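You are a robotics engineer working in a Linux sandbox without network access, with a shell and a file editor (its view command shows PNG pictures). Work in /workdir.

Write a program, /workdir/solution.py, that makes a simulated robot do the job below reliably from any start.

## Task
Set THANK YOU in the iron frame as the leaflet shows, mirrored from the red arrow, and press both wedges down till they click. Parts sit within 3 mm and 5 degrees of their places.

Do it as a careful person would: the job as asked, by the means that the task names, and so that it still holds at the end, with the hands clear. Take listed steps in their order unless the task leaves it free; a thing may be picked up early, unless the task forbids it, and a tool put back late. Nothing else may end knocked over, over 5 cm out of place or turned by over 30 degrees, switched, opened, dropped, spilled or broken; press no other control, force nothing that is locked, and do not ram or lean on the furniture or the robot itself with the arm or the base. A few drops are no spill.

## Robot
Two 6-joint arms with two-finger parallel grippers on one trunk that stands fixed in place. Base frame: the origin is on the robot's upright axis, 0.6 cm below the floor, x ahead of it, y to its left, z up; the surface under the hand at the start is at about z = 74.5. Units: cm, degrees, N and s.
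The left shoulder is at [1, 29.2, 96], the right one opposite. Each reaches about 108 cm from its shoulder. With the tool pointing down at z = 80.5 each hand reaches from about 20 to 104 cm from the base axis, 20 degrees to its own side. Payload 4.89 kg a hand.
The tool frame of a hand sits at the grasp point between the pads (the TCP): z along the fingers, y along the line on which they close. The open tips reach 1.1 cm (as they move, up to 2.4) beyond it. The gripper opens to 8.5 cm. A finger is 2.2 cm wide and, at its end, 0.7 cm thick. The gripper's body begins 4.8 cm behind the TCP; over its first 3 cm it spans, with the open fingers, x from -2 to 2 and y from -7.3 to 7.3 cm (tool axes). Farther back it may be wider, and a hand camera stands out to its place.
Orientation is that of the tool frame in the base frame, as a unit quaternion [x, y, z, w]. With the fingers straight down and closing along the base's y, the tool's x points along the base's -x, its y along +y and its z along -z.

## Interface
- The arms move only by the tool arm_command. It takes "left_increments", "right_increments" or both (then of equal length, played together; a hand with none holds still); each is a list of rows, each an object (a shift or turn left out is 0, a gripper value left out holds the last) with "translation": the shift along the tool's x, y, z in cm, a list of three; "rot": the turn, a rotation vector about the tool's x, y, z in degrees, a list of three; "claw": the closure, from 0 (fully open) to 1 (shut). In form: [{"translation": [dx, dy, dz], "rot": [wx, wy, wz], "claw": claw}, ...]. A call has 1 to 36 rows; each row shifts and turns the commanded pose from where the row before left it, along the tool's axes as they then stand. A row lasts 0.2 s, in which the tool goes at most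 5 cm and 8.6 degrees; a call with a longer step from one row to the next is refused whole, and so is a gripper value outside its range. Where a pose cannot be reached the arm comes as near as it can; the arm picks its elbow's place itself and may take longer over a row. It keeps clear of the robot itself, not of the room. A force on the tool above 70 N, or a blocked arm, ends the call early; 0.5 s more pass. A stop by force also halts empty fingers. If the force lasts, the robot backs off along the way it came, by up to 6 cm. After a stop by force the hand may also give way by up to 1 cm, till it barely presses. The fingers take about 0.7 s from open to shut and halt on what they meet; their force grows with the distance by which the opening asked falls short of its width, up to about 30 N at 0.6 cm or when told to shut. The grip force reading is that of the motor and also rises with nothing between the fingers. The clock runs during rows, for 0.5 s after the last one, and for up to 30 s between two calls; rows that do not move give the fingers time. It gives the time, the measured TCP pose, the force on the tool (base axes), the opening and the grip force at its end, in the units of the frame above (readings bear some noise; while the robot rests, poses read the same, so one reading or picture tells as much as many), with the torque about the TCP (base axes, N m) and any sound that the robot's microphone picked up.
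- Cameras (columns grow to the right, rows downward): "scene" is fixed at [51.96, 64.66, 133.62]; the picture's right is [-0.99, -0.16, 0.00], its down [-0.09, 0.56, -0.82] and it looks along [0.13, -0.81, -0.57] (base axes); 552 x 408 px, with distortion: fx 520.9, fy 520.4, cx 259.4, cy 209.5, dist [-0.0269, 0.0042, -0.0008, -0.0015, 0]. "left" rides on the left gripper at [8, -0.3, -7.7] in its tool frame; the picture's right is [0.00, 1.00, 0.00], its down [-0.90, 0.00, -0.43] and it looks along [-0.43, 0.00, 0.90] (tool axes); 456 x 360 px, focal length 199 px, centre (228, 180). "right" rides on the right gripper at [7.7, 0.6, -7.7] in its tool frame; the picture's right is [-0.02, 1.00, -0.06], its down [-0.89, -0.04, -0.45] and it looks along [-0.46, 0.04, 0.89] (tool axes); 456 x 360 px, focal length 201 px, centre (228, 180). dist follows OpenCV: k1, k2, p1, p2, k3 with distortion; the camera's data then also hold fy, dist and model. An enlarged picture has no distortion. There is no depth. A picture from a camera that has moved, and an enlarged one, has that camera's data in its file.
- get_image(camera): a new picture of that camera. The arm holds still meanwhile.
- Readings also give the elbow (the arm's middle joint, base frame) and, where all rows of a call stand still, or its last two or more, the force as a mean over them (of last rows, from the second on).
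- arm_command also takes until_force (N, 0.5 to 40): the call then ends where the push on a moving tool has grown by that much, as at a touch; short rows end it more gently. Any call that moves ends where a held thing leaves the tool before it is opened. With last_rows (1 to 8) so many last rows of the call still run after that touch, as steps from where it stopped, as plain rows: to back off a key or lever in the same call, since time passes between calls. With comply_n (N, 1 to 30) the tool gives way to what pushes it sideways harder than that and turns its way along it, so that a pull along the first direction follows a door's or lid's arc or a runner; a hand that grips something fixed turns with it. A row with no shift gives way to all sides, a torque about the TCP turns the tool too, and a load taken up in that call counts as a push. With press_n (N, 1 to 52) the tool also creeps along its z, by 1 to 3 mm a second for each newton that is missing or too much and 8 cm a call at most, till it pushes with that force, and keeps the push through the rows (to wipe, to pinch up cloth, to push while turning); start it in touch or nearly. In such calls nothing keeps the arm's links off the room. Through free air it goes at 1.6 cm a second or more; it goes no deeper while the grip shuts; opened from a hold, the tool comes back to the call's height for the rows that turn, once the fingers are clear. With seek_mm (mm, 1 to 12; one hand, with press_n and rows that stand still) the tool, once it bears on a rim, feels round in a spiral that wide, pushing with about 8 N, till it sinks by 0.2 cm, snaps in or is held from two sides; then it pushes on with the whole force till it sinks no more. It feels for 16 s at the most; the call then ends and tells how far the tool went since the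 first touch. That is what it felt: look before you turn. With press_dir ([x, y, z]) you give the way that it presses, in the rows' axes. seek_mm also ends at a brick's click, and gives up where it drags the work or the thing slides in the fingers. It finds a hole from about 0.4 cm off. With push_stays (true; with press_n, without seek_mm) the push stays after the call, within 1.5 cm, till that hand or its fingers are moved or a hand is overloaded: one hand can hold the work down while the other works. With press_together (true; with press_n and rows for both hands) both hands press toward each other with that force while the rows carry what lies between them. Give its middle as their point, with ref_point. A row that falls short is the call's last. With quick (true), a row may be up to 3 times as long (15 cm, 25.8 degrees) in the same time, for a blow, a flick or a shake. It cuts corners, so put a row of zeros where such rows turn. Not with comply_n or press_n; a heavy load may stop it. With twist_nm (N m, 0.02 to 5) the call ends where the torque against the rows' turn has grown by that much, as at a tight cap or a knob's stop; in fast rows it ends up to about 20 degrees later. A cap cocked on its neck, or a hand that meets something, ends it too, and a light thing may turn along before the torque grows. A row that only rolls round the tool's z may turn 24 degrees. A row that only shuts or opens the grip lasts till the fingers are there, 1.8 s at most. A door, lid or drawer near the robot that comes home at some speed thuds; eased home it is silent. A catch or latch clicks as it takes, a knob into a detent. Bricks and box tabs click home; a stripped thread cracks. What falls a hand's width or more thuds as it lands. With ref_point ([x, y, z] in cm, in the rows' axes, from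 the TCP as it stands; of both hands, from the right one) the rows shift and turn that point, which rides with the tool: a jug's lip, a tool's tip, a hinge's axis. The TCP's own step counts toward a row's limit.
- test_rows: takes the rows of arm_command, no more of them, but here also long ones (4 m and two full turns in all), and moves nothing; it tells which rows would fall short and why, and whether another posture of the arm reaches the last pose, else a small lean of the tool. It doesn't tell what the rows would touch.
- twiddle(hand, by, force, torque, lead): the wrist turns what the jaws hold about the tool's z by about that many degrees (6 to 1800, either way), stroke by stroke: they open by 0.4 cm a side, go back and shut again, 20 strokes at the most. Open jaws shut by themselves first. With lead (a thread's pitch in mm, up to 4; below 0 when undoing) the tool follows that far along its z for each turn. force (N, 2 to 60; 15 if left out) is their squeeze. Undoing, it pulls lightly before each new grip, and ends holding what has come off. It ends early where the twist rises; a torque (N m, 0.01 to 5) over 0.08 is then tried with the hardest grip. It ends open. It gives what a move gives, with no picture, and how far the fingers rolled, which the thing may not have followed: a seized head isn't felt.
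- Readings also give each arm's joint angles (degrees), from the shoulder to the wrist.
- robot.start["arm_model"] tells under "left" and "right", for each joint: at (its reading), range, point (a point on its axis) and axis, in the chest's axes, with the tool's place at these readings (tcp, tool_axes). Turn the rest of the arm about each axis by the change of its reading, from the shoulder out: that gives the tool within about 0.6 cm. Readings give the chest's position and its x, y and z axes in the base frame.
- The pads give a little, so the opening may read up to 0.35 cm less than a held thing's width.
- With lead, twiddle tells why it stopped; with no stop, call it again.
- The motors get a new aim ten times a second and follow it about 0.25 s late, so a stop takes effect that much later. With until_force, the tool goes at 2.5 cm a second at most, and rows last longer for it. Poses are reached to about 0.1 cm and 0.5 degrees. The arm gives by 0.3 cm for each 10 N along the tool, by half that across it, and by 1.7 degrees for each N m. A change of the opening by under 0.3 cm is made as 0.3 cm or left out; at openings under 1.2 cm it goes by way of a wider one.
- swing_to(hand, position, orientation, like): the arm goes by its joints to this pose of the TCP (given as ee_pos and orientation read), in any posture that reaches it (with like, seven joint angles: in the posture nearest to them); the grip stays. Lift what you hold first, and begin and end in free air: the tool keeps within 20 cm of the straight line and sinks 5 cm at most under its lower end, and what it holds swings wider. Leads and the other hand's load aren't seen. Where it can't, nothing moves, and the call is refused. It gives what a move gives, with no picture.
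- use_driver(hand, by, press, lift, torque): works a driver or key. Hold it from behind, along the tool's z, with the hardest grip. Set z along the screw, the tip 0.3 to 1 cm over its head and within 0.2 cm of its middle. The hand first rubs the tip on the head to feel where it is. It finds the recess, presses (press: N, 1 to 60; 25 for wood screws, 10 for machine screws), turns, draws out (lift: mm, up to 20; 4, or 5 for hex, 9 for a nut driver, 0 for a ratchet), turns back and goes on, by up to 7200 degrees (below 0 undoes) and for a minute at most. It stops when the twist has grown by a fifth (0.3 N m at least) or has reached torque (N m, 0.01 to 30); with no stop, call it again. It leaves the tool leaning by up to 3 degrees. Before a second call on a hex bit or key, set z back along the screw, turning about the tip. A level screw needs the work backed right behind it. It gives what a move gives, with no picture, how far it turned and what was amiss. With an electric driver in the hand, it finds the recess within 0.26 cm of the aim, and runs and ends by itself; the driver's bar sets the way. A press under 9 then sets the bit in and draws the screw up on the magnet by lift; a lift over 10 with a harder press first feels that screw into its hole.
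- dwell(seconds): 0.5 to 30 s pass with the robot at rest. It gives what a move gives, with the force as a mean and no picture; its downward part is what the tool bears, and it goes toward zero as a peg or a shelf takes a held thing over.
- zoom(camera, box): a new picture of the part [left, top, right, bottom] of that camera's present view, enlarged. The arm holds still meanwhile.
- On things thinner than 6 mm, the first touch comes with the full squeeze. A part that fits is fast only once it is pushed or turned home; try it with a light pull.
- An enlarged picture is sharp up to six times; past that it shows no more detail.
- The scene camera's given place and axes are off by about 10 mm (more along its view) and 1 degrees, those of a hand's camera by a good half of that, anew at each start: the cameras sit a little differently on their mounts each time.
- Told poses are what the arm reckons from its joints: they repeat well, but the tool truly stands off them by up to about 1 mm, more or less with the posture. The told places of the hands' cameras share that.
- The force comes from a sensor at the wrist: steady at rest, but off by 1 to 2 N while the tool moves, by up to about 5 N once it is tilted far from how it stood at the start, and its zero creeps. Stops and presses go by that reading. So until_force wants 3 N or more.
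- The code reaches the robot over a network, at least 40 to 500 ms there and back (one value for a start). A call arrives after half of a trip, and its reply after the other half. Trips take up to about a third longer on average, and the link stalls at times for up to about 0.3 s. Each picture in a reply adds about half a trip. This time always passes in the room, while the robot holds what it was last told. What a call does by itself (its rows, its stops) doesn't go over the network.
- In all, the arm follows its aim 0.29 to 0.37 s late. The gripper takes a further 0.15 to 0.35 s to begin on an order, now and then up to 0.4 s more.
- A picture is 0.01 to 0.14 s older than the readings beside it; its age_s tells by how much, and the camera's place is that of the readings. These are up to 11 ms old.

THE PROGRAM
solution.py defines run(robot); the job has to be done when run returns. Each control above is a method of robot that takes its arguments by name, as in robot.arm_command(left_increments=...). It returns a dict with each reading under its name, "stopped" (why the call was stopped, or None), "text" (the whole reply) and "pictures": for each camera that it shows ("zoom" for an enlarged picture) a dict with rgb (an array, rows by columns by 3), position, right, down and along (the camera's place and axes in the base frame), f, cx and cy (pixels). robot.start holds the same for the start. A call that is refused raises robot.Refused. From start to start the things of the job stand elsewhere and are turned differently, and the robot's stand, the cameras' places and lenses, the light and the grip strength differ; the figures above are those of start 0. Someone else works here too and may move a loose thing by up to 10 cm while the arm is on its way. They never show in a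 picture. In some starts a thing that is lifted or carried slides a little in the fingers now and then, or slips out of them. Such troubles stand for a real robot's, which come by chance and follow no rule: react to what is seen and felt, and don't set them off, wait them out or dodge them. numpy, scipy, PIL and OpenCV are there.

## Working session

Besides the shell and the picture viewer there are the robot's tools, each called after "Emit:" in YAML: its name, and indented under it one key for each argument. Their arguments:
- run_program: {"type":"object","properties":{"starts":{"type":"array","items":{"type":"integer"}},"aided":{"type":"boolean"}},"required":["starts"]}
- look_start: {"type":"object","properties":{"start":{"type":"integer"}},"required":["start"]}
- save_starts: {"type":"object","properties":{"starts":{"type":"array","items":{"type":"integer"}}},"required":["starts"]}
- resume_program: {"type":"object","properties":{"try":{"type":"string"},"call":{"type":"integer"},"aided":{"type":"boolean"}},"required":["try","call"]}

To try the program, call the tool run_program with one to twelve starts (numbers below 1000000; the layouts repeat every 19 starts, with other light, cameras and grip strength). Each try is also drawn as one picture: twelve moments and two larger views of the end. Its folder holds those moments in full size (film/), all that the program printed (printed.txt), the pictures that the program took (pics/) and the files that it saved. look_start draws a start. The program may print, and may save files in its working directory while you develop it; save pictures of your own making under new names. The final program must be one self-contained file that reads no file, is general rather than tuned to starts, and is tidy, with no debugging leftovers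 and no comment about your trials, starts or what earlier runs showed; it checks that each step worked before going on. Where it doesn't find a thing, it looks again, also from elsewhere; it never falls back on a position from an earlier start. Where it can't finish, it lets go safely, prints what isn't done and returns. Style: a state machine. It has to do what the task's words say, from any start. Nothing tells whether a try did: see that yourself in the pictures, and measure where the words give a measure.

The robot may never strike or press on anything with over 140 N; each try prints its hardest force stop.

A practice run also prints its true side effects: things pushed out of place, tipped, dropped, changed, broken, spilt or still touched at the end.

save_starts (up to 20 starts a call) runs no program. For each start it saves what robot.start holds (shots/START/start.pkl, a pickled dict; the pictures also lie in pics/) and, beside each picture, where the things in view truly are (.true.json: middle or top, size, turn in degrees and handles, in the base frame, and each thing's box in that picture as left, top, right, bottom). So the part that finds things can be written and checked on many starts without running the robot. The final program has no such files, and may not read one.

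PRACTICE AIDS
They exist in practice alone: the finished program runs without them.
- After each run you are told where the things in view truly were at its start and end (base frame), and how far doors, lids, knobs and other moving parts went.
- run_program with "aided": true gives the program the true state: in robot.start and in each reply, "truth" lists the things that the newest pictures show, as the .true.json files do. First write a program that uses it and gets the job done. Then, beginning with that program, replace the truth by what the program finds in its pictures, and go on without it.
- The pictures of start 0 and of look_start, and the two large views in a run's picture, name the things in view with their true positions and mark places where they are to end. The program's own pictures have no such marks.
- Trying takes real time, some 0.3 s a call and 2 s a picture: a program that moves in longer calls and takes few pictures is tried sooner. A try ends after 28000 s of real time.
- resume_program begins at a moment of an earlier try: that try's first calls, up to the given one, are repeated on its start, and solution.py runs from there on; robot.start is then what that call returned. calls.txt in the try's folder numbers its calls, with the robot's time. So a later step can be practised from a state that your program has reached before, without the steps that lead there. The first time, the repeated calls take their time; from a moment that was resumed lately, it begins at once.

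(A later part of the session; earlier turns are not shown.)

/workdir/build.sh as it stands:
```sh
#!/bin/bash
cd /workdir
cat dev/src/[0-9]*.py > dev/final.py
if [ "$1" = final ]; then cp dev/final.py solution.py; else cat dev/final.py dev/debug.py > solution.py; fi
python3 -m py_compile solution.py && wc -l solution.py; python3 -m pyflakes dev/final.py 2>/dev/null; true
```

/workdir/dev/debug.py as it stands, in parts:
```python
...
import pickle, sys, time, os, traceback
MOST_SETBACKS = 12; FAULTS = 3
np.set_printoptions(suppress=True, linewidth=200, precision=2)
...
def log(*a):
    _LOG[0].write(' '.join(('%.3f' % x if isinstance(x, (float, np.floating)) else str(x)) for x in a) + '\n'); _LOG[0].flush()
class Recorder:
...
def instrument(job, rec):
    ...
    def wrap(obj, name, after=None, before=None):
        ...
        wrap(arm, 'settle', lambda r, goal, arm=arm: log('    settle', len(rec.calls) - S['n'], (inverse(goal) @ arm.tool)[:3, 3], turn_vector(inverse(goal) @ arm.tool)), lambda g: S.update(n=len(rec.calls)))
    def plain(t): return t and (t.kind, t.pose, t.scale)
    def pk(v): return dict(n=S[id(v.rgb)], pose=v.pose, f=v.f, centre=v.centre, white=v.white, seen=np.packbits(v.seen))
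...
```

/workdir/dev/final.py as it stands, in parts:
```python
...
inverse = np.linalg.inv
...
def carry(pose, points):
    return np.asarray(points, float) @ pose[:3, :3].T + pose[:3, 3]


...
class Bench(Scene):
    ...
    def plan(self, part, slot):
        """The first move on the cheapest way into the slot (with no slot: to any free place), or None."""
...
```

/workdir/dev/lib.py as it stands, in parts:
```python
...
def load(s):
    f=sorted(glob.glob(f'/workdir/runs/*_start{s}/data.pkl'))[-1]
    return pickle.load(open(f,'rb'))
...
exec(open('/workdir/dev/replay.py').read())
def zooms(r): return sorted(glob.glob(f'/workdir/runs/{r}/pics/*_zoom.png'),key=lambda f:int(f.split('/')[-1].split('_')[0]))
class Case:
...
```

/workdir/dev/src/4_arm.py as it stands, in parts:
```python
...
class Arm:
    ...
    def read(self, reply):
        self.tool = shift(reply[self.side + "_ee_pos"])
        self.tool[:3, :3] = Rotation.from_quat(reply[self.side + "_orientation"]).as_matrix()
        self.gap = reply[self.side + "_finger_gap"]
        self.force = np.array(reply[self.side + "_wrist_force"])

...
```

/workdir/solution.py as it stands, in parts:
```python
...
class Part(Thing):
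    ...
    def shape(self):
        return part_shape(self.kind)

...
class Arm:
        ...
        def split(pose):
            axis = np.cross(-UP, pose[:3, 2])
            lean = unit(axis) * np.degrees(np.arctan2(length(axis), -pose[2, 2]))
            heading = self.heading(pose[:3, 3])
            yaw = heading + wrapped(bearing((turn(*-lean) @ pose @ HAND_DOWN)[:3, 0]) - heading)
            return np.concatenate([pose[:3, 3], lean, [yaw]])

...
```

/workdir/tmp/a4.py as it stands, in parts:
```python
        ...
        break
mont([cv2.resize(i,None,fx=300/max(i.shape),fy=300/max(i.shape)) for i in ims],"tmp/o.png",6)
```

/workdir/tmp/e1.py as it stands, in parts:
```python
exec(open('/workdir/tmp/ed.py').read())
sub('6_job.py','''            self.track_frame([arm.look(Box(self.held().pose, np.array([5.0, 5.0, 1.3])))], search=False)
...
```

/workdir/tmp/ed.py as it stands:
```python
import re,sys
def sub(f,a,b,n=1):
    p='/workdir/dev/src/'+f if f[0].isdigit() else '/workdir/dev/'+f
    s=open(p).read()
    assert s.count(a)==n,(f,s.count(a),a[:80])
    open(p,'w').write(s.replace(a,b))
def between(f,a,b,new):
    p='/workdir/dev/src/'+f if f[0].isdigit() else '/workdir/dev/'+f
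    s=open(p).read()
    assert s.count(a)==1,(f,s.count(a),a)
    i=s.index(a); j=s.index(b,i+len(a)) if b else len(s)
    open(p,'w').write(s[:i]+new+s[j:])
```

View /workdir/tmp/last.png

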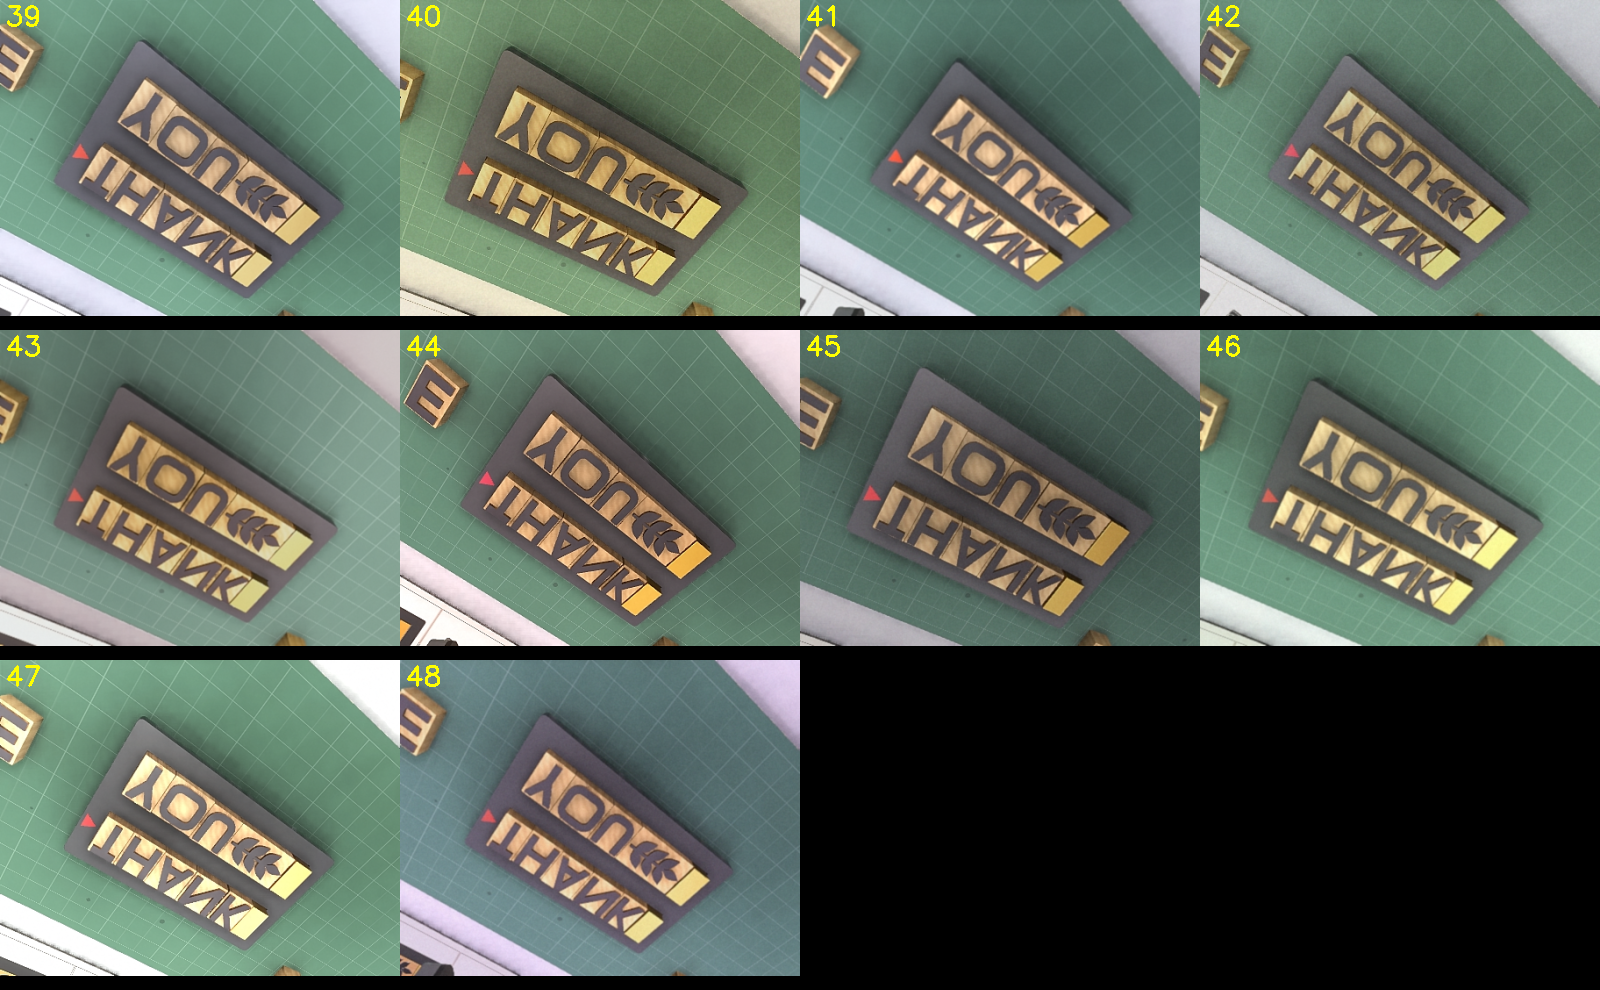

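Emit:
run_program:
  starts: [49,50,51,52,53,54,55,56,57]

```text
start 49: the program ran to its end; ended at 680 s after 362 calls; force stops 0; side effects: none; picture: runs/031_start49/film.png
truly, at the start (base frame, cm): letter t block middle [61.0, 10.8, 75.2], turned 110.0 degrees; letter h block middle [75.8, -24.4, 75.2], turned -47.0 degrees; letter a block middle [64.1, 22.6, 75.2], turned 101.0 degrees; letter n block middle [74.0, 30.0, 75.2], turned 99.0 degrees; letter k block middle [83.9, 7.9, 75.2], turned 156.0 degrees; letter y block middle [61.6, -3.5, 75.2], turned -172.0 degrees; letter o block middle [85.6, -27.5, 75.2], turned -82.0 degrees; letter u block middle [85.1, 17.8, 75.2], turned 89.0 degrees; sprig block middle [65.4, 35.7, 75.2], turned -155.0 degrees; brass wedge middle [85.2, -15.3, 75.1], turned -34.0 degrees; brass wedge middle [65.1, -20.0, 75.1], turned 58.0 degrees; letter l block middle [79.9, 21.2, 75.3], turned -81.0 degrees; letter e block middle [74.8, -11.4, 75.1], turned -88.0 degrees; iron type frame middle [73.6, 4.6, 74.8], turned -86.0 degrees; green project board middle [73.2, 4.6, 73.7], turned -86.0 degrees
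truly, at the end (base frame, cm): letter t block middle [76.9, -2.1, 75.7], turned -86.0 degrees; letter h block middle [76.7, 0.5, 75.7], turned -86.0 degrees; letter a block middle [76.5, 3.5, 75.7], turned -86.0 degrees; letter n block middle [76.3, 6.6, 75.7], turned 94.0 degrees; letter k block middle [76.1, 9.6, 75.7], turned -86.0 degrees; letter y block middle [71.4, -2.4, 75.7], turned -86.0 degrees; letter o block middle [71.2, 0.6, 75.7], turned -86.0 degrees; letter u block middle [71.0, 3.7, 75.7], turned -85.0 degrees; sprig block middle [70.7, 7.9, 75.7], turned -86.0 degrees; brass wedge middle [70.4, 11.6, 75.6], turned -87.0 degrees; brass wedge middle [75.9, 11.9, 75.7], turned 96.0 degrees
THANK YOU is set, and both wedges have clicked.

start 50: the program ran to its end; ended at 1059 s after 466 calls; force stops 0; side effects: type wedge0 on the floor; type wedge0 was dropped, not set down; picture: runs/031_start50/film.png
truly, at the start (base frame, cm): letter t block middle [58.3, 3.8, 75.7], turned -16.0 degrees; letter h block middle [75.7, -1.5, 75.7], turned 4.0 degrees; letter a block middle [81.4, 6.8, 75.7], turned 63.0 degrees; letter n block middle [53.2, -49.1, 75.7], turned -156.0 degrees; letter k block middle [57.9, -5.1, 75.7], turned -157.0 degrees; letter y block middle [52.9, -42.3, 75.7], turned -135.0 degrees; letter o block middle [70.3, -58.9, 75.0], turned -179.0 degrees; letter u block middle [82.8, -16.4, 75.6], turned 136.0 degrees; sprig block middle [50.3, -20.0, 75.6], turned -74.0 degrees; brass wedge middle [80.1, -33.8, 74.7], turned 2.0 degrees; brass wedge middle [78.8, -26.6, 75.6], turned 9.0 degrees; letter e block middle [62.9, -35.0, 75.9], turned -106.0 degrees; iron type frame middle [66.7,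 -19.9, 75.4], turned -104.0 degrees; green project board middle [66.3, -19.8, 74.2], turned -104.0 degrees; letter l block middle [78.1, -6.7, 75.9], turned -99.0 degrees
truly, at the end (base frame, cm): letter t block middle [67.7, -27.0, 76.2], turned -104.0 degrees; letter h block middle [68.2, -24.6, 76.2], turned -104.0 degrees; letter a block middle [69.0, -21.8, 76.2], turned -104.0 degrees; letter n block middle [69.7, -18.9, 76.2], turned 76.0 degrees; letter k block middle [70.4, -16.1, 76.2], turned -104.0 degrees; letter y block middle [62.6, -25.6, 76.2], turned -104.0 degrees; letter o block middle [63.3, -22.9, 76.2], turned 76.0 degrees; letter u block middle [64.1, -19.9, 76.2], turned -105.0 degrees; sprig block middle [65.1, -16.0, 76.2], turned -104.0 degrees; brass wedge middle [31.9, -12.0, 0.7], turned 45.0 degrees; brass wedge middle [71.0, -13.8, 76.1], turned -104.0 degrees
Setback in set_down: stopped in row 36 (right hand): the held thing left the tool; the commanded pose is now the measured one
Not done: the wedge is not in its place

start 51: the program ran to its end; ended at 802 s after 400 calls; force stops 0; side effects: none; picture: runs/031_start51/film.png
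truly, at the start (base frame, cm): letter t block middle [48.3, -8.9, 75.2], turned -115.0 degrees; letter h block middle [72.5, -6.3, 75.2], turned -45.0 degrees; letter a block middle [65.7, 42.7, 75.2], turned -164.0 degrees; letter n block middle [58.1, 28.6, 75.2], turned -159.0 degrees; letter k block middle [74.3, 16.7, 74.9], turned 63.0 degrees; letter y block middle [57.8, 48.0, 75.2], turned 56.0 degrees; letter o block middle [75.4, 4.6, 74.9], turned 58.0 degrees; letter u block middle [71.2, 31.0, 75.2], turned 142.0 degrees; sprig block middle [42.6, 28.3, 75.2], turned -101.0 degrees; brass wedge middle [52.3, -16.4, 75.1], turned 164.0 degrees; brass wedge middle [58.0, -8.0, 75.1], turned -142.0 degrees; letter e block middle [60.0, -3.0, 75.2], turned -88.0 degrees; iron type frame middle [58.8, 13.3, 74.8], turned -86.0 degrees; green project board middle [58.3, 13.2, 73.6], turned -86.0 degrees; letter l block middle [65.4, 30.2, 75.1], turned -81.0 degrees; greeting leaflet middle [88.1, 15.4, 86.5], turned -86.0 degrees
truly, at the end (base frame, cm): letter t block middle [62.4, 6.0, 75.8], turned -86.0 degrees; letter h block middle [62.1, 8.8, 75.8], turned -86.0 degrees; letter a block middle [61.8, 12.0, 75.8], turned -86.0 degrees; letter n block middle [61.7, 15.4, 75.8], turned 94.0 degrees; letter k block middle [61.4, 18.6, 75.8], turned -86.0 degrees; letter y block middle [56.5, 5.7, 75.8], turned -86.0 degrees; letter o block middle [56.2, 8.9, 75.8], turned -86.0 degrees; letter u block middle [56.0, 12.2, 75.8], turned -86.0 degrees; sprig block middle [55.6, 16.7, 75.8], turned -86.0 degrees; brass wedge middle [55.4, 20.7, 75.6], turned 95.0 degrees; brass wedge middle [61.2, 21.1, 75.6], turned 94.0 degrees; beech feed block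 middle [51.7, 86.4, 75.9], turned -79.0 degrees
Setback in insert: the frame is not where it was
THANK YOU is set, and both wedges have clicked.

start 52: the program ran to its end; ended at 717 s after 372 calls; force stops 0; side effects: none; picture: runs/031_start52/film.png
truly, at the start (base frame, cm): letter t block middle [86.0, 0.5, 76.4], turned -157.0 degrees; letter h block middle [88.7, -16.9, 76.4], turned 48.0 degrees; letter a block middle [80.1, -31.6, 76.3], turned -41.0 degrees; letter n block middle [93.2, -23.9, 76.4], turned 151.0 degrees; letter k block middle [56.5, 32.0, 76.4], turned 129.0 degrees; letter y block middle [66.9, -14.5, 76.4], turned -13.0 degrees; letter o block middle [62.5, 14.3, 76.4], turned -160.0 degrees; letter u block middle [54.1, 13.5, 76.1], turned 59.0 degrees; sprig block middle [61.3, 3.8, 76.4], turned 104.0 degrees; brass wedge middle [71.4, -20.4, 76.3], turned 153.0 degrees; brass wedge middle [74.1, -34.7, 75.6], turned 85.0 degrees; letter l block middle [77.7, 19.2, 76.3], turned -71.0 degrees; letter e block middle [77.4, -12.8, 76.4], turned -78.0 degrees; iron type frame middle [73.8, 2.3, 76.1], turned -76.0 degrees
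truly, at the end (base frame, cm): letter t block middle [78.5, -4.4, 77.0], turned -77.0 degrees; letter h block middle [77.8, -1.6, 77.0], turned -77.0 degrees; letter a block middle [77.1, 1.5, 77.0], turned -77.0 degrees; letter n block middle [76.3, 4.9, 77.0], turned 103.0 degrees; letter k block middle [75.5, 8.0, 77.0], turned -77.0 degrees; letter y block middle [72.6, -5.7, 77.0], turned -76.0 degrees; letter o block middle [71.9, -2.5, 77.0], turned 104.0 degrees; letter u block middle [71.1, 0.8, 77.0], turned -76.0 degrees; sprig block middle [70.0, 5.3, 77.0], turned -77.0 degrees; brass wedge middle [69.1, 9.2, 76.9], turned 103.0 degrees; brass wedge middle [74.9, 10.6, 76.9], turned -76.0 degrees; beech feed block middle [51.1, 77.2, 76.9], turned -73.0 degrees; black hand wheel middle [62.6, 78.6, 78.5], turned -84.0 degrees
THANK YOU is set, and both wedges have clicked.

start 53: the program ran to its end; ended at 759 s after 357 calls; force stops 0; side effects: none; picture: runs/031_start53/film.png
truly, at the start (base frame, cm): letter t block middle [46.3, -8.7, 75.3], turned -134.0 degrees; letter h block middle [43.8, 29.8, 75.2], turned 111.0 degrees; letter a block middle [74.5, -25.1, 75.3], turned 68.0 degrees; letter n block middle [72.4, 15.9, 75.6], turned 65.0 degrees; letter k block middle [45.5, 16.2, 75.5], turned -124.0 degrees; letter y block middle [75.6, 27.2, 74.8], turned 108.0 degrees; letter o block middle [71.3, -4.9, 75.6], turned -99.0 degrees; letter u block middle [48.0, 21.4, 75.6], turned 157.0 degrees; sprig block middle [47.8, 37.1, 75.6], turned -139.0 degrees; brass wedge middle [53.0, -17.1, 75.5], turned -9.0 degrees; brass wedge middle [77.0, -12.5, 75.1], turned -52.0 degrees; letter l block middle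 [67.4, 24.9, 75.6], turned -82.0 degrees; iron type frame middle [60.8, 9.1, 75.2], turned -87.0 degrees; letter e block middle [61.6, -6.5, 75.6], turned -89.0 degrees; green project board middle [60.3, 9.0, 74.0], turned -87.0 degrees
truly, at the end (base frame, cm): letter t block middle [64.0, 2.1, 76.1], turned -87.0 degrees; letter h block middle [63.8, 4.7, 76.1], turned -87.0 degrees; letter a block middle [63.7, 7.7, 76.1], turned -87.0 degrees; letter n block middle [63.5, 11.0, 76.1], turned -87.0 degrees; letter k block middle [63.4, 14.0, 76.1], turned -87.0 degrees; letter y block middle [58.4, 1.9, 76.1], turned -87.0 degrees; letter o block middle [58.3, 5.0, 76.1], turned -87.0 degrees; letter u block middle [58.1, 8.1, 76.1], turned -87.0 degrees; sprig block middle [57.9, 12.3, 76.1], turned -87.0 degrees; brass wedge middle [63.2, 16.4, 76.0], turned -87.0 degrees; brass wedge middle [57.7, 16.1, 76.0], turned -88.0 degrees
THANK YOU is set, and both wedges have clicked.

start 54: the program ran to its end; ended at 789 s after 392 calls; force stops 0; side effects: none; picture: runs/031_start54/film.png
truly, at the start (base frame, cm): letter t block middle [93.8, -12.1, 76.2], turned 58.0 degrees; letter h block middle [84.9, 46.6, 76.6], turned 137.0 degrees; letter a block middle [62.6, -6.3, 76.5], turned 140.0 degrees; letter n block middle [58.7, 42.6, 76.4], turned -50.0 degrees; letter k block middle [79.4, -20.2, 76.3], turned -146.0 degrees; letter y block middle [59.2, 32.7, 76.3], turned 157.0 degrees; letter o block middle [87.2, 13.6, 76.6], turned 120.0 degrees; letter u block middle [76.9, 51.6, 76.4], turned -55.0 degrees; sprig block middle [64.2, 18.8, 76.6], turned -166.0 degrees; brass wedge middle [86.5, 19.2, 76.5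], turned 89.0 degrees; brass wedge middle [86.4, -5.3, 76.5], turned 145.0 degrees; iron type frame middle [76.3, 15.8, 76.2], turned -86.0 degrees; green project board middle [75.8, 15.8, 75.0], turned -86.0 degrees; letter l block middle [82.7, 32.2, 76.6], turned -81.0 degrees; letter e block middle [77.3, 0.0, 76.6], turned -88.0 degrees
truly, at the end (base frame, cm): letter t block middle [79.6, 9.0, 77.1], turned -86.0 degrees; letter h block middle [79.4, 11.6, 77.1], turned 94.0 degrees; letter a block middle [79.1, 14.7, 77.1], turned -86.0 degrees; letter n block middle [78.9, 18.0, 77.1], turned -86.0 degrees; letter k block middle [78.8, 21.0, 77.1], turned -86.0 degrees; letter y block middle [74.0, 8.7, 77.1], turned -86.0 degrees; letter o block middle [73.8, 11.7, 77.1], turned 93.0 degrees; letter u block middle [73.5, 14.9, 77.1], turned -86.0 degrees; sprig block middle [73.2, 19.2, 77.1], turned -86.0 degrees; brass wedge middle [78.6, 23.4, 77.0], turned 93.0 degrees; brass wedge middle [73.0, 23.0, 77.0], turned 94.0 degrees
Setback in pick: the fingers did not get hold of the wedge
THANK YOU is set, and both wedges have clicked.

start 55: the program ran to its end; ended at 751 s after 390 calls; force stops 0; side effects: none; picture: runs/031_start55/film.png
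truly, at the start (base frame, cm): letter t block middle [67.0, -43.7, 76.7], turned -49.0 degrees; letter h block middle [58.8, -24.7, 76.7], turned -21.0 degrees; letter a block middle [56.8, -18.6, 76.7], turned 19.0 degrees; letter n block middle [72.8, 20.7, 75.9], turned 114.0 degrees; letter k block middle [83.4, -6.3, 76.7], turned -140.0 degrees; letter y block middle [73.5, -38.2, 76.7], turned -81.0 degrees; letter o block middle [84.6, 0.4, 76.7], turned -68.0 degrees; letter u block middle [81.4, 10.5, 76.7], turned -43.0 degrees; sprig block middle [62.4, 16.2, 76.7], turned -159.0 degrees; brass wedge middle [80.1, -41.3, 76.6], turned 4.0 degrees; brass wedge middle [52.8, -46.0, 76.6], turned 84.0 degrees; letter e block middle [68.0, -31.5, 76.6], turned -100.0 degrees; letter l block middle [79.9, -1.7, 76.6], turned -93.0 degrees; iron type frame middle [70.1, -16.0, 76.3], turned -98.0 degrees; green project board middle [69.6, -16.0, 75.1], turned -98.0 degrees
truly, at the end (base frame, cm): letter t block middle [72.5, -24.2, 77.2], turned -98.0 degrees; letter h block middle [72.9, -21.4, 77.2], turned -98.0 degrees; letter a block middle [73.2, -18.2, 77.2], turned -98.0 degrees; letter n block middle [73.7, -14.8, 77.2], turned 82.0 degrees; letter k block middle [74.2, -11.6, 77.2], turned -98.0 degrees; letter y block middle [66.7, -23.3, 77.2], turned -98.0 degrees; letter o block middle [67.1, -20.1, 77.2], turned 82.0 degrees; letter u block middle [67.5, -16.8, 77.2], turned -98.0 degrees; sprig block middle [68.0, -12.3, 77.2], turned -98.0 degrees; brass wedge middle [68.6, -8.3, 77.1], turned -97.0 degrees; brass wedge middle [74.5, -9.1, 77.1], turned -97.0 degrees
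Setback in pick: the wedge does not lie as it did
THANK YOU is set, and both wedges have clicked.

start 56: the program ran to its end; ended at 713 s after 370 calls; force stops 0; side effects: none; picture: runs/031_start56/film.png
truly, at the start (base frame, cm): letter t block middle [53.7, -37.6, 75.7], turned 111.0 degrees; letter h block middle [91.3, -5.3, 75.4], turned 13.0 degrees; letter a block middle [52.0, -45.3, 75.7], turned 103.0 degrees; letter n block middle [77.7, -58.4, 75.7], turned -95.0 degrees; letter k block middle [63.4, -1.3, 75.7], turned -47.0 degrees; letter y block middle [74.5, 8.7, 75.7], turned -99.0 degrees; letter o block middle [63.9, -46.7, 75.7], turned 7.0 degrees; letter u block middle [59.3, -53.7, 75.7], turned -51.0 degrees; sprig block middle [60.1, -14.3, 75.7], turned -54.0 degrees; brass wedge middle [85.9, -22.1, 75.6], turned -29.0 degrees; brass wedge middle [80.5, -40.8, 75.6], turned -105.0 degrees; iron type frame middle [71.4, -24.3, 75.3], turned -102.0 degrees; green project board middle [71.0, -24.2, 74.1], turned -102.0 degrees; letter e block middle [68.0, -40.4, 75.6], turned -104.0 degrees; letter l block middle [82.5, -9.9, 75.6], turned -97.0 degrees
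truly, at the end (base frame, cm): letter t block middle [72.7, -31.9, 76.2], turned -102.0 degrees; letter h block middle [73.3, -29.3, 76.2], turned -102.0 degrees; letter a block middle [73.9, -26.3, 76.2], turned -102.0 degrees; letter n block middle [74.6, -23.1, 76.2], turned -102.0 degrees; letter k block middle [75.3, -20.1, 76.2], turned -102.0 degrees; letter y block middle [67.3, -30.6, 76.2], turned -102.0 degrees; letter o block middle [67.9, -27.6, 76.2], turned -102.0 degrees; letter u block middle [68.6, -24.5, 76.2], turned -102.0 degrees; sprig block middle [69.5, -20.3, 76.2], turned -102.0 degrees; brass wedge middle [70.3, -16.6, 76.1], turned -101.0 degrees; brass wedge middle [75.7, -17.8, 76.1], turned 78.0 degrees
Setback in pick: stopped in row 6 (right hand): the held thing left the tool; the commanded pose is now the measured one
THANK YOU is set, and both wedges have clicked.

start 57: the program ran to its end; ended at 745 s after 377 calls; force stops 0; side effects: none; picture: runs/031_start57/film.png
truly, at the start (base frame, cm): letter t block middle [56.1, -18.8, 76.6], turned 97.0 degrees; letter h block middle [65.9, 21.1, 76.6], turned 124.0 degrees; letter a block middle [69.8, -30.2, 76.6], turned -81.0 degrees; letter n block middle [55.2, 10.2, 76.6], turned -83.0 degrees; letter k block middle [80.1, -6.0, 76.6], turned -8.0 degrees; letter y block middle [70.6, -37.4, 76.6], turned 119.0 degrees; letter o block middle [80.9, -13.2, 76.6], turned -168.0 degrees; letter u block middle [81.0, -28.9, 76.6], turned 100.0 degrees; sprig block middle [58.6, 3.1, 76.6], turned -4.0 degrees; brass wedge middle [54.5, -7.6, 76.4], turned 112.0 degrees; brass wedge middle [82.6, -18.6, 76.4], turned 41.0 degrees; letter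 e block middle [68.2, -24.7, 76.6], turned -95.0 degrees; iron type frame middle [69.1, -8.5, 76.2], turned -93.0 degrees; letter l block middle [77.9, 7.3, 76.5], turned -88.0 degrees; green project board middle [68.6, -8.5, 74.9], turned -93.0 degrees
truly, at the end (base frame, cm): letter t block middle [71.6, -16.2, 77.1], turned -93.0 degrees; letter h block middle [71.8, -13.4, 77.1], turned 87.0 degrees; letter a block middle [72.0, -10.2, 77.1], turned -93.0 degrees; letter n block middle [72.2, -6.7, 77.1], turned -93.0 degrees; letter k block middle [72.4, -3.5, 77.1], turned -93.0 degrees; letter y block middle [65.8, -15.8, 77.1], turned -93.0 degrees; letter o block middle [66.0, -12.5, 77.1], turned 87.0 degrees; letter u block middle [66.1, -9.2, 77.1], turned -93.0 degrees; sprig block middle [66.4, -4.7, 77.1], turned -93.0 degrees; brass wedge middle [72.5, -1.0, 77.0], turned -93.0 degrees; brass wedge middle [66.6, -0.6, 77.0], turned -93.0 degrees
Setback in pick: the A does not lie as it did
THANK YOU is set, and both wedges have clicked.
```

View /workdir/runs/031_start50/film.png

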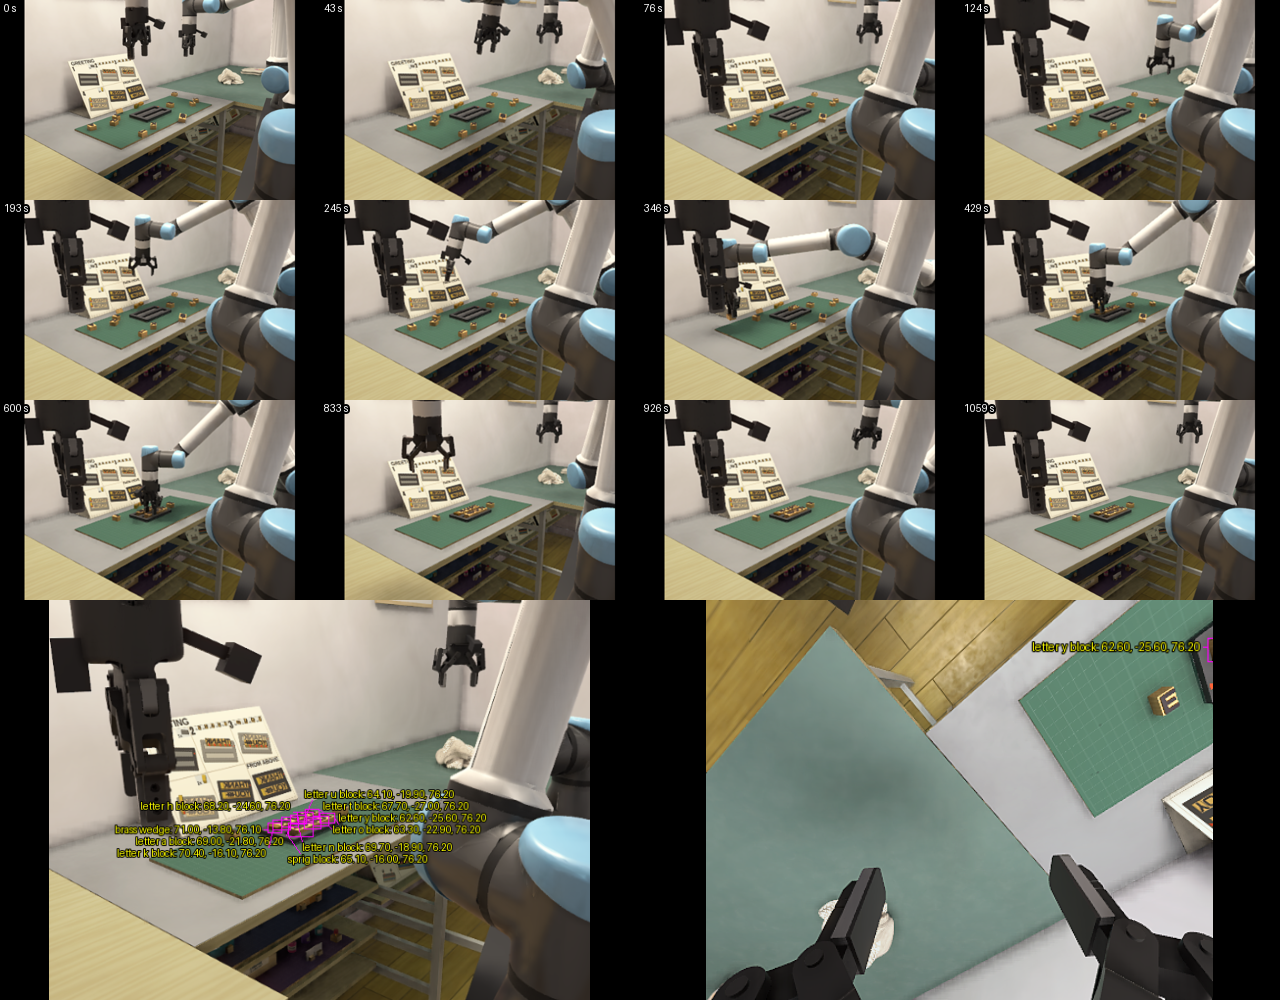

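```bash
cd /workdir; sed -n 280,400p runs/031_start50/calls.txt | awk '{printf "%s:%s:%s  ", $1,$2,substr($4,1,1)} END{print ""}'; ls runs/031_start50/pics | tail -3; cat runs/031_start50/pics/$(ls runs/031_start50/pics | tail -2 | head -1); cat dev/mkresume.py; cat tmp/calls.py
```

```text
280:588.4:a  281:589.7:a  282:591.1:a  283:592.5:a  284:595.8:a  285:598.0:a  286:599.6:a  287:601.5:a  288:601.9:z  289:605.1:a  290:605.4:z  291:609.0:a  292:609.3:z  293:615.0:a  294:615.3:z  295:617.3:a  296:620.4:a  297:622.8:a  298:625.0:a  299:629.3:a  300:629.7:z  301:630.2:z  302:632.7:a  303:634.6:a  304:634.9:z  305:636.4:a  306:640.4:a  307:641.8:a  308:643.5:a  309:645.5:a  310:645.8:z  311:647.4:a  312:647.7:z  313:649.8:a  314:652.8:a  315:654.9:a  316:657.1:a  317:659.3:a  318:661.4:a  319:663.6:a  320:666.7:a  321:672.9:a  322:673.2:z  323:675.1:a  324:678.4:a  325:680.1:a  326:682.3:a  327:687.5:a  328:687.9:z  329:690.0:a  330:692.5:a  331:695.8:a  332:697.4:a  333:699.5:a  334:707.1:a  335:707.4:z  336:709.4:a  337:712.5:a  338:714.3:a  339:716.5:a  340:724.3:a  341:726.1:a  342:727.5:a  343:735.4:a  344:735.7:z  345:739.3:a  346:739.6:z  347:743.1:a  348:743.5:z  349:747.2:a  350:747.5:z  351:751.4:a  352:751.7:z  353:755.5:a  354:755.8:z  355:759.5:a  356:759.8:z  357:763.3:a  358:763.6:z  359:768.2:a  360:772.3:a  361:772.7:z  362:776.4:a  363:776.7:z  364:780.6:a  365:781.0:z  366:784.7:a  367:785.0:z  368:789.7:a  369:793.5:a  370:793.9:z  371:797.6:a  372:797.9:z  373:801.8:a  374:802.1:z  375:805.9:a  376:806.2:z  377:810.1:a  378:810.4:z  379:816.0:a  380:816.3:z  381:820.2:a  382:820.6:z  383:824.3:a  384:824.6:z  385:828.5:a  386:832.6:a  387:833.0:z  388:836.7:a  389:837.2:z  390:841.2:a  391:841.5:z  392:845.3:a  393:845.6:z  394:849.7:a  395:850.0:z  396:854.3:a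  397:854.6:z  398:861.6:a  399:865.4:a  400:865.7:z  
515_zoom.png
517_zoom.json
517_zoom.png
{"position": [51.09, -64.47, 112.22], "right": [-0.3261, 0.9444, 0.0417], "down": [0.7625, 0.2367, 0.6021], "along": [0.5588, 0.2281, -0.7973], "f": 309.8, "cx": 217.7, "cy": 264.5, "age_s": 0.118}# usage: mkresume.py RUN PIC  -> solution.py continues with the scene known at that picture, from state `choose`
exec(open('/workdir/dev/lib.py').read())
import base64,zlib
run,n=sys.argv[1],int(sys.argv[2])
st,calls=pickle.load(open(f'/workdir/runs/{run}/record.pkl','rb'))
for p in st['pictures'].values(): p['rgb']=p['rgb']*0
Z=[(k['camera'],r['pictures']['zoom']) for m,k,r in calls if m=='zoom']
D=pickle.load(open(f'/workdir/runs/{run}/cases.pkl','rb'))
cal={}
for d in D:
    for v in d['views']:
        if v['n']>14: cal[Z[v['n']-1][0]]=(inverse(Arm.told_pose(Z[v['n']-1][1]))@v['pose'],v['white'])
d=next(d for d in D if d['views'][-1]['n']>=n); side=Z[n-1][0]; d.pop('views')
blob=base64.b64encode(zlib.compress(pickle.dumps((st,cal,d,side)))).decode()
os.system('/workdir/build.sh')
open('/workdir/solution.py','a').write(f'''
def run(robot):
    import base64, zlib
    st, cal, d, side = pickle.loads(zlib.decompress(base64.b64decode("{blob}")))
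    _LOG[:] = [open("log.txt", "w")]
    rec = Recorder(robot); rec.start = st; job = Job(rec); instrument(job, rec); S = job.bench
    S.frame = Frame(*d["frame"]); S.loose = [Part(*p) for p in d["loose"]]; S.filled = [SLOTS[i] for i in d["filled"]]
    S.board = Box(*d["board"]); S.leaflet = Box(*d["leaflet"])
    now = robot.dwell(seconds=0.5)
    for a in job.arms:
        a.read(now); a.aim = a.tool; a.offset, a.white = cal[a.side]
        if a.side == side: job.arm = a
    {sys.argv[3] if len(sys.argv)>3 else 'job.find_frame = job.choose'}
    try: job.run()
    finally: pickle.dump((st, rec.calls), open("record.pkl", "wb")); pickle.dump(CASES, open("cases.pkl", "wb"))
''')
import pickle,sys
st,calls=pickle.load(open(f'/workdir/runs/{sys.argv[1]}/record.pkl','rb'))
for i in range(int(sys.argv[2]),int(sys.argv[3])+1):
    n,k,r=calls[i-1]
    if n!='arm_command': print(i,n); continue
    h='left' if 'left_increments' in k else 'right'; rows=k[h+'_increments']
    print(i,h[0],len(rows),[round(sum(x['translation'][j] for x in rows),2) for j in range(3)],k.get('until_force',''),'t',r['t'],r[h+'_ee_pos'],'F',r[h+'_wrist_force'],r[h+'_ft_torque'],r[h+'_finger_gap'],r.get('heard',''),(r['stopped'] or '')[:18])
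```

```bash
cd /workdir; cmp solution.py dev/versions/v030.py && echo same; python3 - <<'E'
import json,glob,cv2,numpy as np
d='runs/031_start50'
calls=[l.split() for l in open(d+'/calls.txt')]
zs=[int(c[0]) for c in calls if c[3]=='zoom']
ps=sorted(glob.glob(d+'/pics/*_zoom.png'))
print(len(zs),len(ps))
tiles=[]
for n,p in zip(zs,ps):
    if 290<=n<=360:
        j=json.load(open(p[:-3]+'json')); print(n,p[-12:],j['position'],j['along'])
        if n in (294,322,328,335,344,346,348,350):
            im=cv2.imread(p); s=min(400/im.shape[1],400/im.shape[0]); im=cv2.resize(im,None,fx=s,fy=s,interpolation=cv2.INTER_AREA)
            t=np.zeros((400,400,3),np.uint8); t[:im.shape[0],:im.shape[1]]=im
            cv2.putText(t,str(n),(5,25),0,0.9,(0,255,255),2); tiles.append(t)
cv2.imwrite('tmp/o.png',np.vstack([np.hstack(tiles[i:i+4]) for i in range(0,8,4)]))
E
```

```text
same
165 165
290 332_zoom.png [57.71, -10.3, 102.98] [0.3665, -0.4067, -0.8368]
292 334_zoom.png [54.59, -25.28, 103.02] [0.504, 0.2053, -0.8389]
294 336_zoom.png [70.16, -27.91, 89.7] [0.4134, 0.0784, -0.9072]
300 342_zoom.png [69.23, -22.02, 90.11] [-0.0898, -0.4124, -0.9065]
301 343_zoom.png [69.22, -22.02, 90.11] [-0.0897, -0.4124, -0.9066]
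304 347_zoom.png [73.41, -5.62, 87.48] [-0.0893, -0.4127, -0.9065]
310 353_zoom.png [73.21, -5.64, 90.6] [-0.0891, -0.4127, -0.9065]
312 355_zoom.png [73.39, -5.78, 91.01] [-0.0891, -0.4127, -0.9065]
322 366_zoom.png [72.4, -33.89, 88.94] [0.4271, 0.0161, -0.9041]
328 372_zoom.png [79.43, -32.32, 90.09] [-0.361, -0.2269, -0.9045]
335 380_zoom.png [60.34, -43.21, 83.94] [0.6987, 0.4327, -0.5698]
344 389_zoom.png [55.8, -8.43, 108.41] [0.3692, -0.4037, -0.8371]
346 391_zoom.png [52.07, -26.32, 108.45] [0.5053, 0.2077, -0.8376]
348 393_zoom.png [41.98, -6.03, 108.75] [0.4055, -0.4488, -0.7963]
350 396_zoom.png [37.44, -27.6, 108.75] [0.5571, 0.2312, -0.7976]
352 398_zoom.png [42.17, -6.13, 108.78] [0.4028, -0.4494, -0.7974]
354 400_zoom.png [37.62, -27.66, 108.8] [0.5596, 0.2268, -0.7972]
356 402_zoom.png [57.61, -10.31, 103.02] [0.3685, -0.4079, -0.8354]
358 404_zoom.png [54.57, -25.27, 103.13] [0.5036, 0.2051, -0.8392]
```

View /workdir/tmp/o.png

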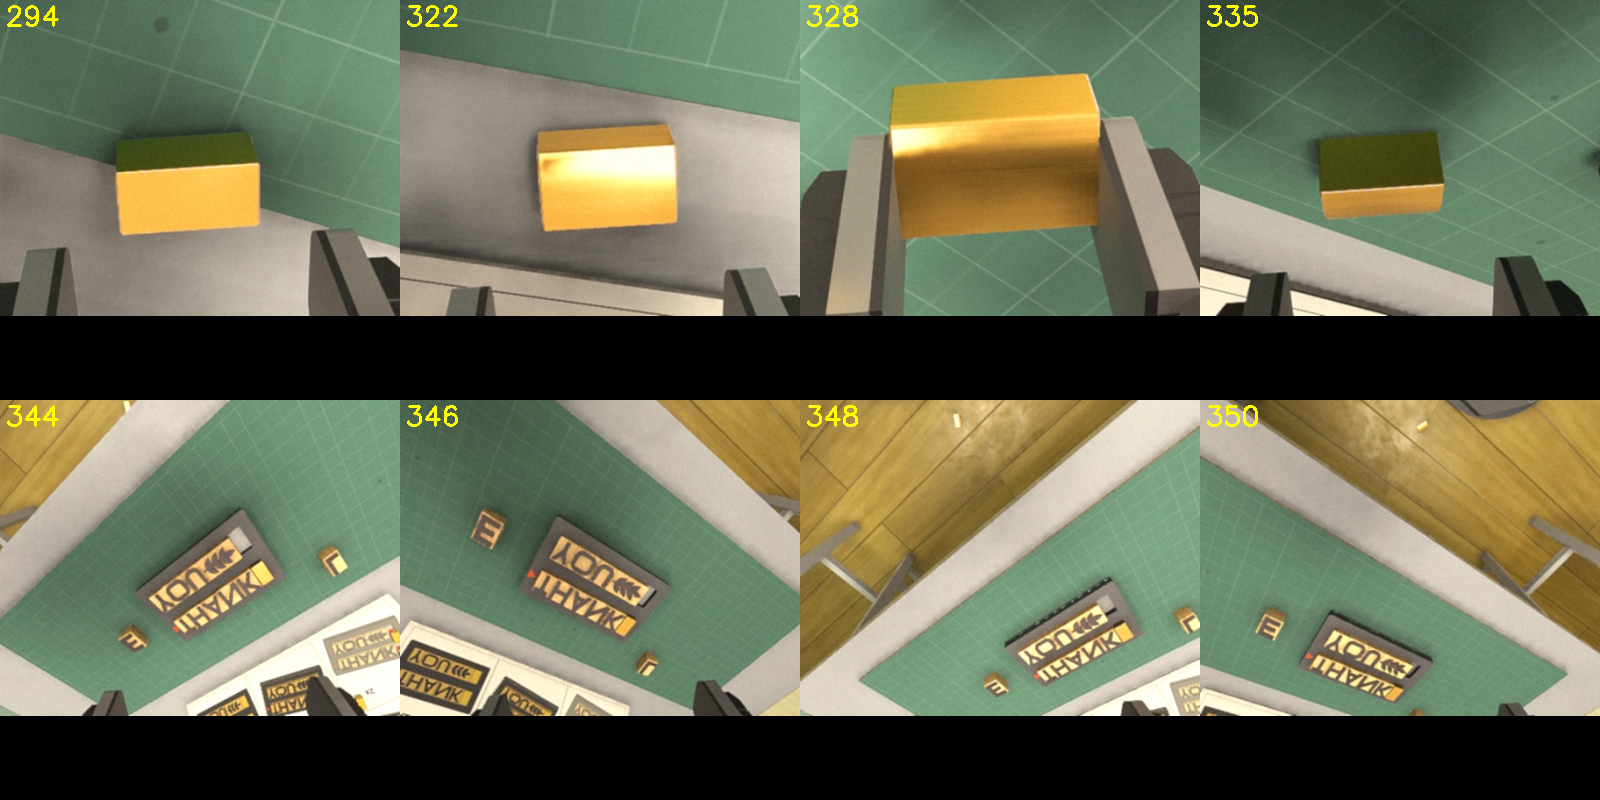

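```bash
cd /workdir; cat > solution.py <<'E'
def run(robot):
    s = robot.start
    print({k: v for k, v in s.items() if k.startswith("right") or k in ("heard", "stopped", "t")})
E
```

```text
(no output)
```

Emit:
resume_program:
  try: "031_start50"
  call: 340

```text
start 50: the program ran to its end; ended at 724 s after 0 calls; force stops 0; side effects: type wedge0 on the floor; type wedge0 was dropped, not set down; picture: runs/032_start50/film.png
truly, at the start (base frame, cm): letter t block middle [58.3, 3.8, 75.7], turned -16.0 degrees; letter h block middle [75.7, -1.5, 75.7], turned 4.0 degrees; letter a block middle [81.4, 6.8, 75.7], turned 63.0 degrees; letter n block middle [53.2, -49.1, 75.7], turned -156.0 degrees; letter k block middle [57.9, -5.1, 75.7], turned -157.0 degrees; letter y block middle [52.9, -42.3, 75.7], turned -135.0 degrees; letter o block middle [70.3, -58.9, 75.0], turned -179.0 degrees; letter u block middle [82.8, -16.4, 75.6], turned 136.0 degrees; sprig block middle [50.3, -20.0, 75.6], turned -74.0 degrees; brass wedge middle [80.1, -33.8, 74.7], turned 2.0 degrees; brass wedge middle [78.8, -26.6, 75.6], turned 9.0 degrees; letter e block middle [62.9, -35.0, 75.9], turned -106.0 degrees; iron type frame middle [66.7, -19.9, 75.4], turned -104.0 degrees; green project board middle [66.3, -19.8, 74.2], turned -104.0 degrees; letter l block middle [78.1, -6.7, 75.9], turned -99.0 degrees
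truly, at the end (base frame, cm): letter t block middle [67.7, -27.0, 76.2], turned -104.0 degrees; letter h block middle [68.2, -24.6, 76.2], turned -104.0 degrees; letter a block middle [69.0, -21.8, 76.2], turned -104.0 degrees; letter n block middle [69.7, -18.9, 76.2], turned 76.0 degrees; letter k block middle [70.4, -16.1, 76.2], turned -104.0 degrees; letter y block middle [62.6, -25.6, 76.2], turned -104.0 degrees; letter o block middle [63.3, -22.9, 76.2], turned 76.0 degrees; letter u block middle [64.1, -19.9, 76.2], turned -105.0 degrees; sprig block middle [65.1, -16.0, 76.2], turned -104.0 degrees; brass wedge middle [30.5, -12.1, 5.6], turned -21.0 degrees; brass wedge middle [71.0, -13.8, 76.1], turned -104.0 degrees; iron type frame middle [66.8, -19.9, 75.4], turned -104.0 degrees; green project board middle [66.3, -19.8, 74.2], turned -104.0 degrees; letter e block middle [62.9, -35.0, 75.9], turned -106.0 degrees; letter l block middle [78.1, -6.7, 75.9], turned -99.0 degrees; greeting leaflet middle [95.2, -27.1, 87.1], turned -104.0 degrees
{'stopped': 'stopped in row 36 (right hand): the held thing left the tool; the commanded pose is now the measured one', 't': 724.3, 'right_ee_pos': [53.06, -19.63, 81.79], 'right_orientation': [0.86, -0.109, 0.494, 0.063], 'right_wrist_force': [-1.0, -0.1, 2.6], 'right_ft_torque': [0.09, 0.26, 0.03], 'right_finger_gap': 0.0, 'right_grip_force': 49.0, 'right_joint angles': [25.5, 46.6, 0.0, 134.7, 234.0, 123.7, -157.1], 'right_elbow': [33.6, -28.1, 125.2], "right joints allow a turn about the tool's z of": [330.0, -10.0], 'heard': 'thud'}
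```

```bash
cd /workdir; cp dev/versions/v030.py solution.py; wc -l solution.py
```

```text
1786 solution.py
```

```bash
cd /workdir; sed -i 's/MOST_SETBACKS = 12; FAULTS = 3/MOST_SETBACKS = 12; FAULTS = 0/' dev/debug.py; python3 - <<'E'
exec(open('tmp/ed.py').read())
sub('debug.py','''    def plain(t): return''','''    wrap(job.bench, 'route', lambda r, arm, goal, load=None: load and r and log('    carry', len(r), 'stations; load in board', carry(inverse(job.bench.board.pose), [(t @ inverse(job.plan.grasp))[:3, 3] for t in [arm.aim] + r]).round(1).tolist(), 'half', job.bench.board.half))
    def plain(t): return''')
E
./build.sh; grep -n "FAULTS =" solution.py
```

```text
1883 solution.py
1791:MOST_SETBACKS = 12; FAULTS = 0
```

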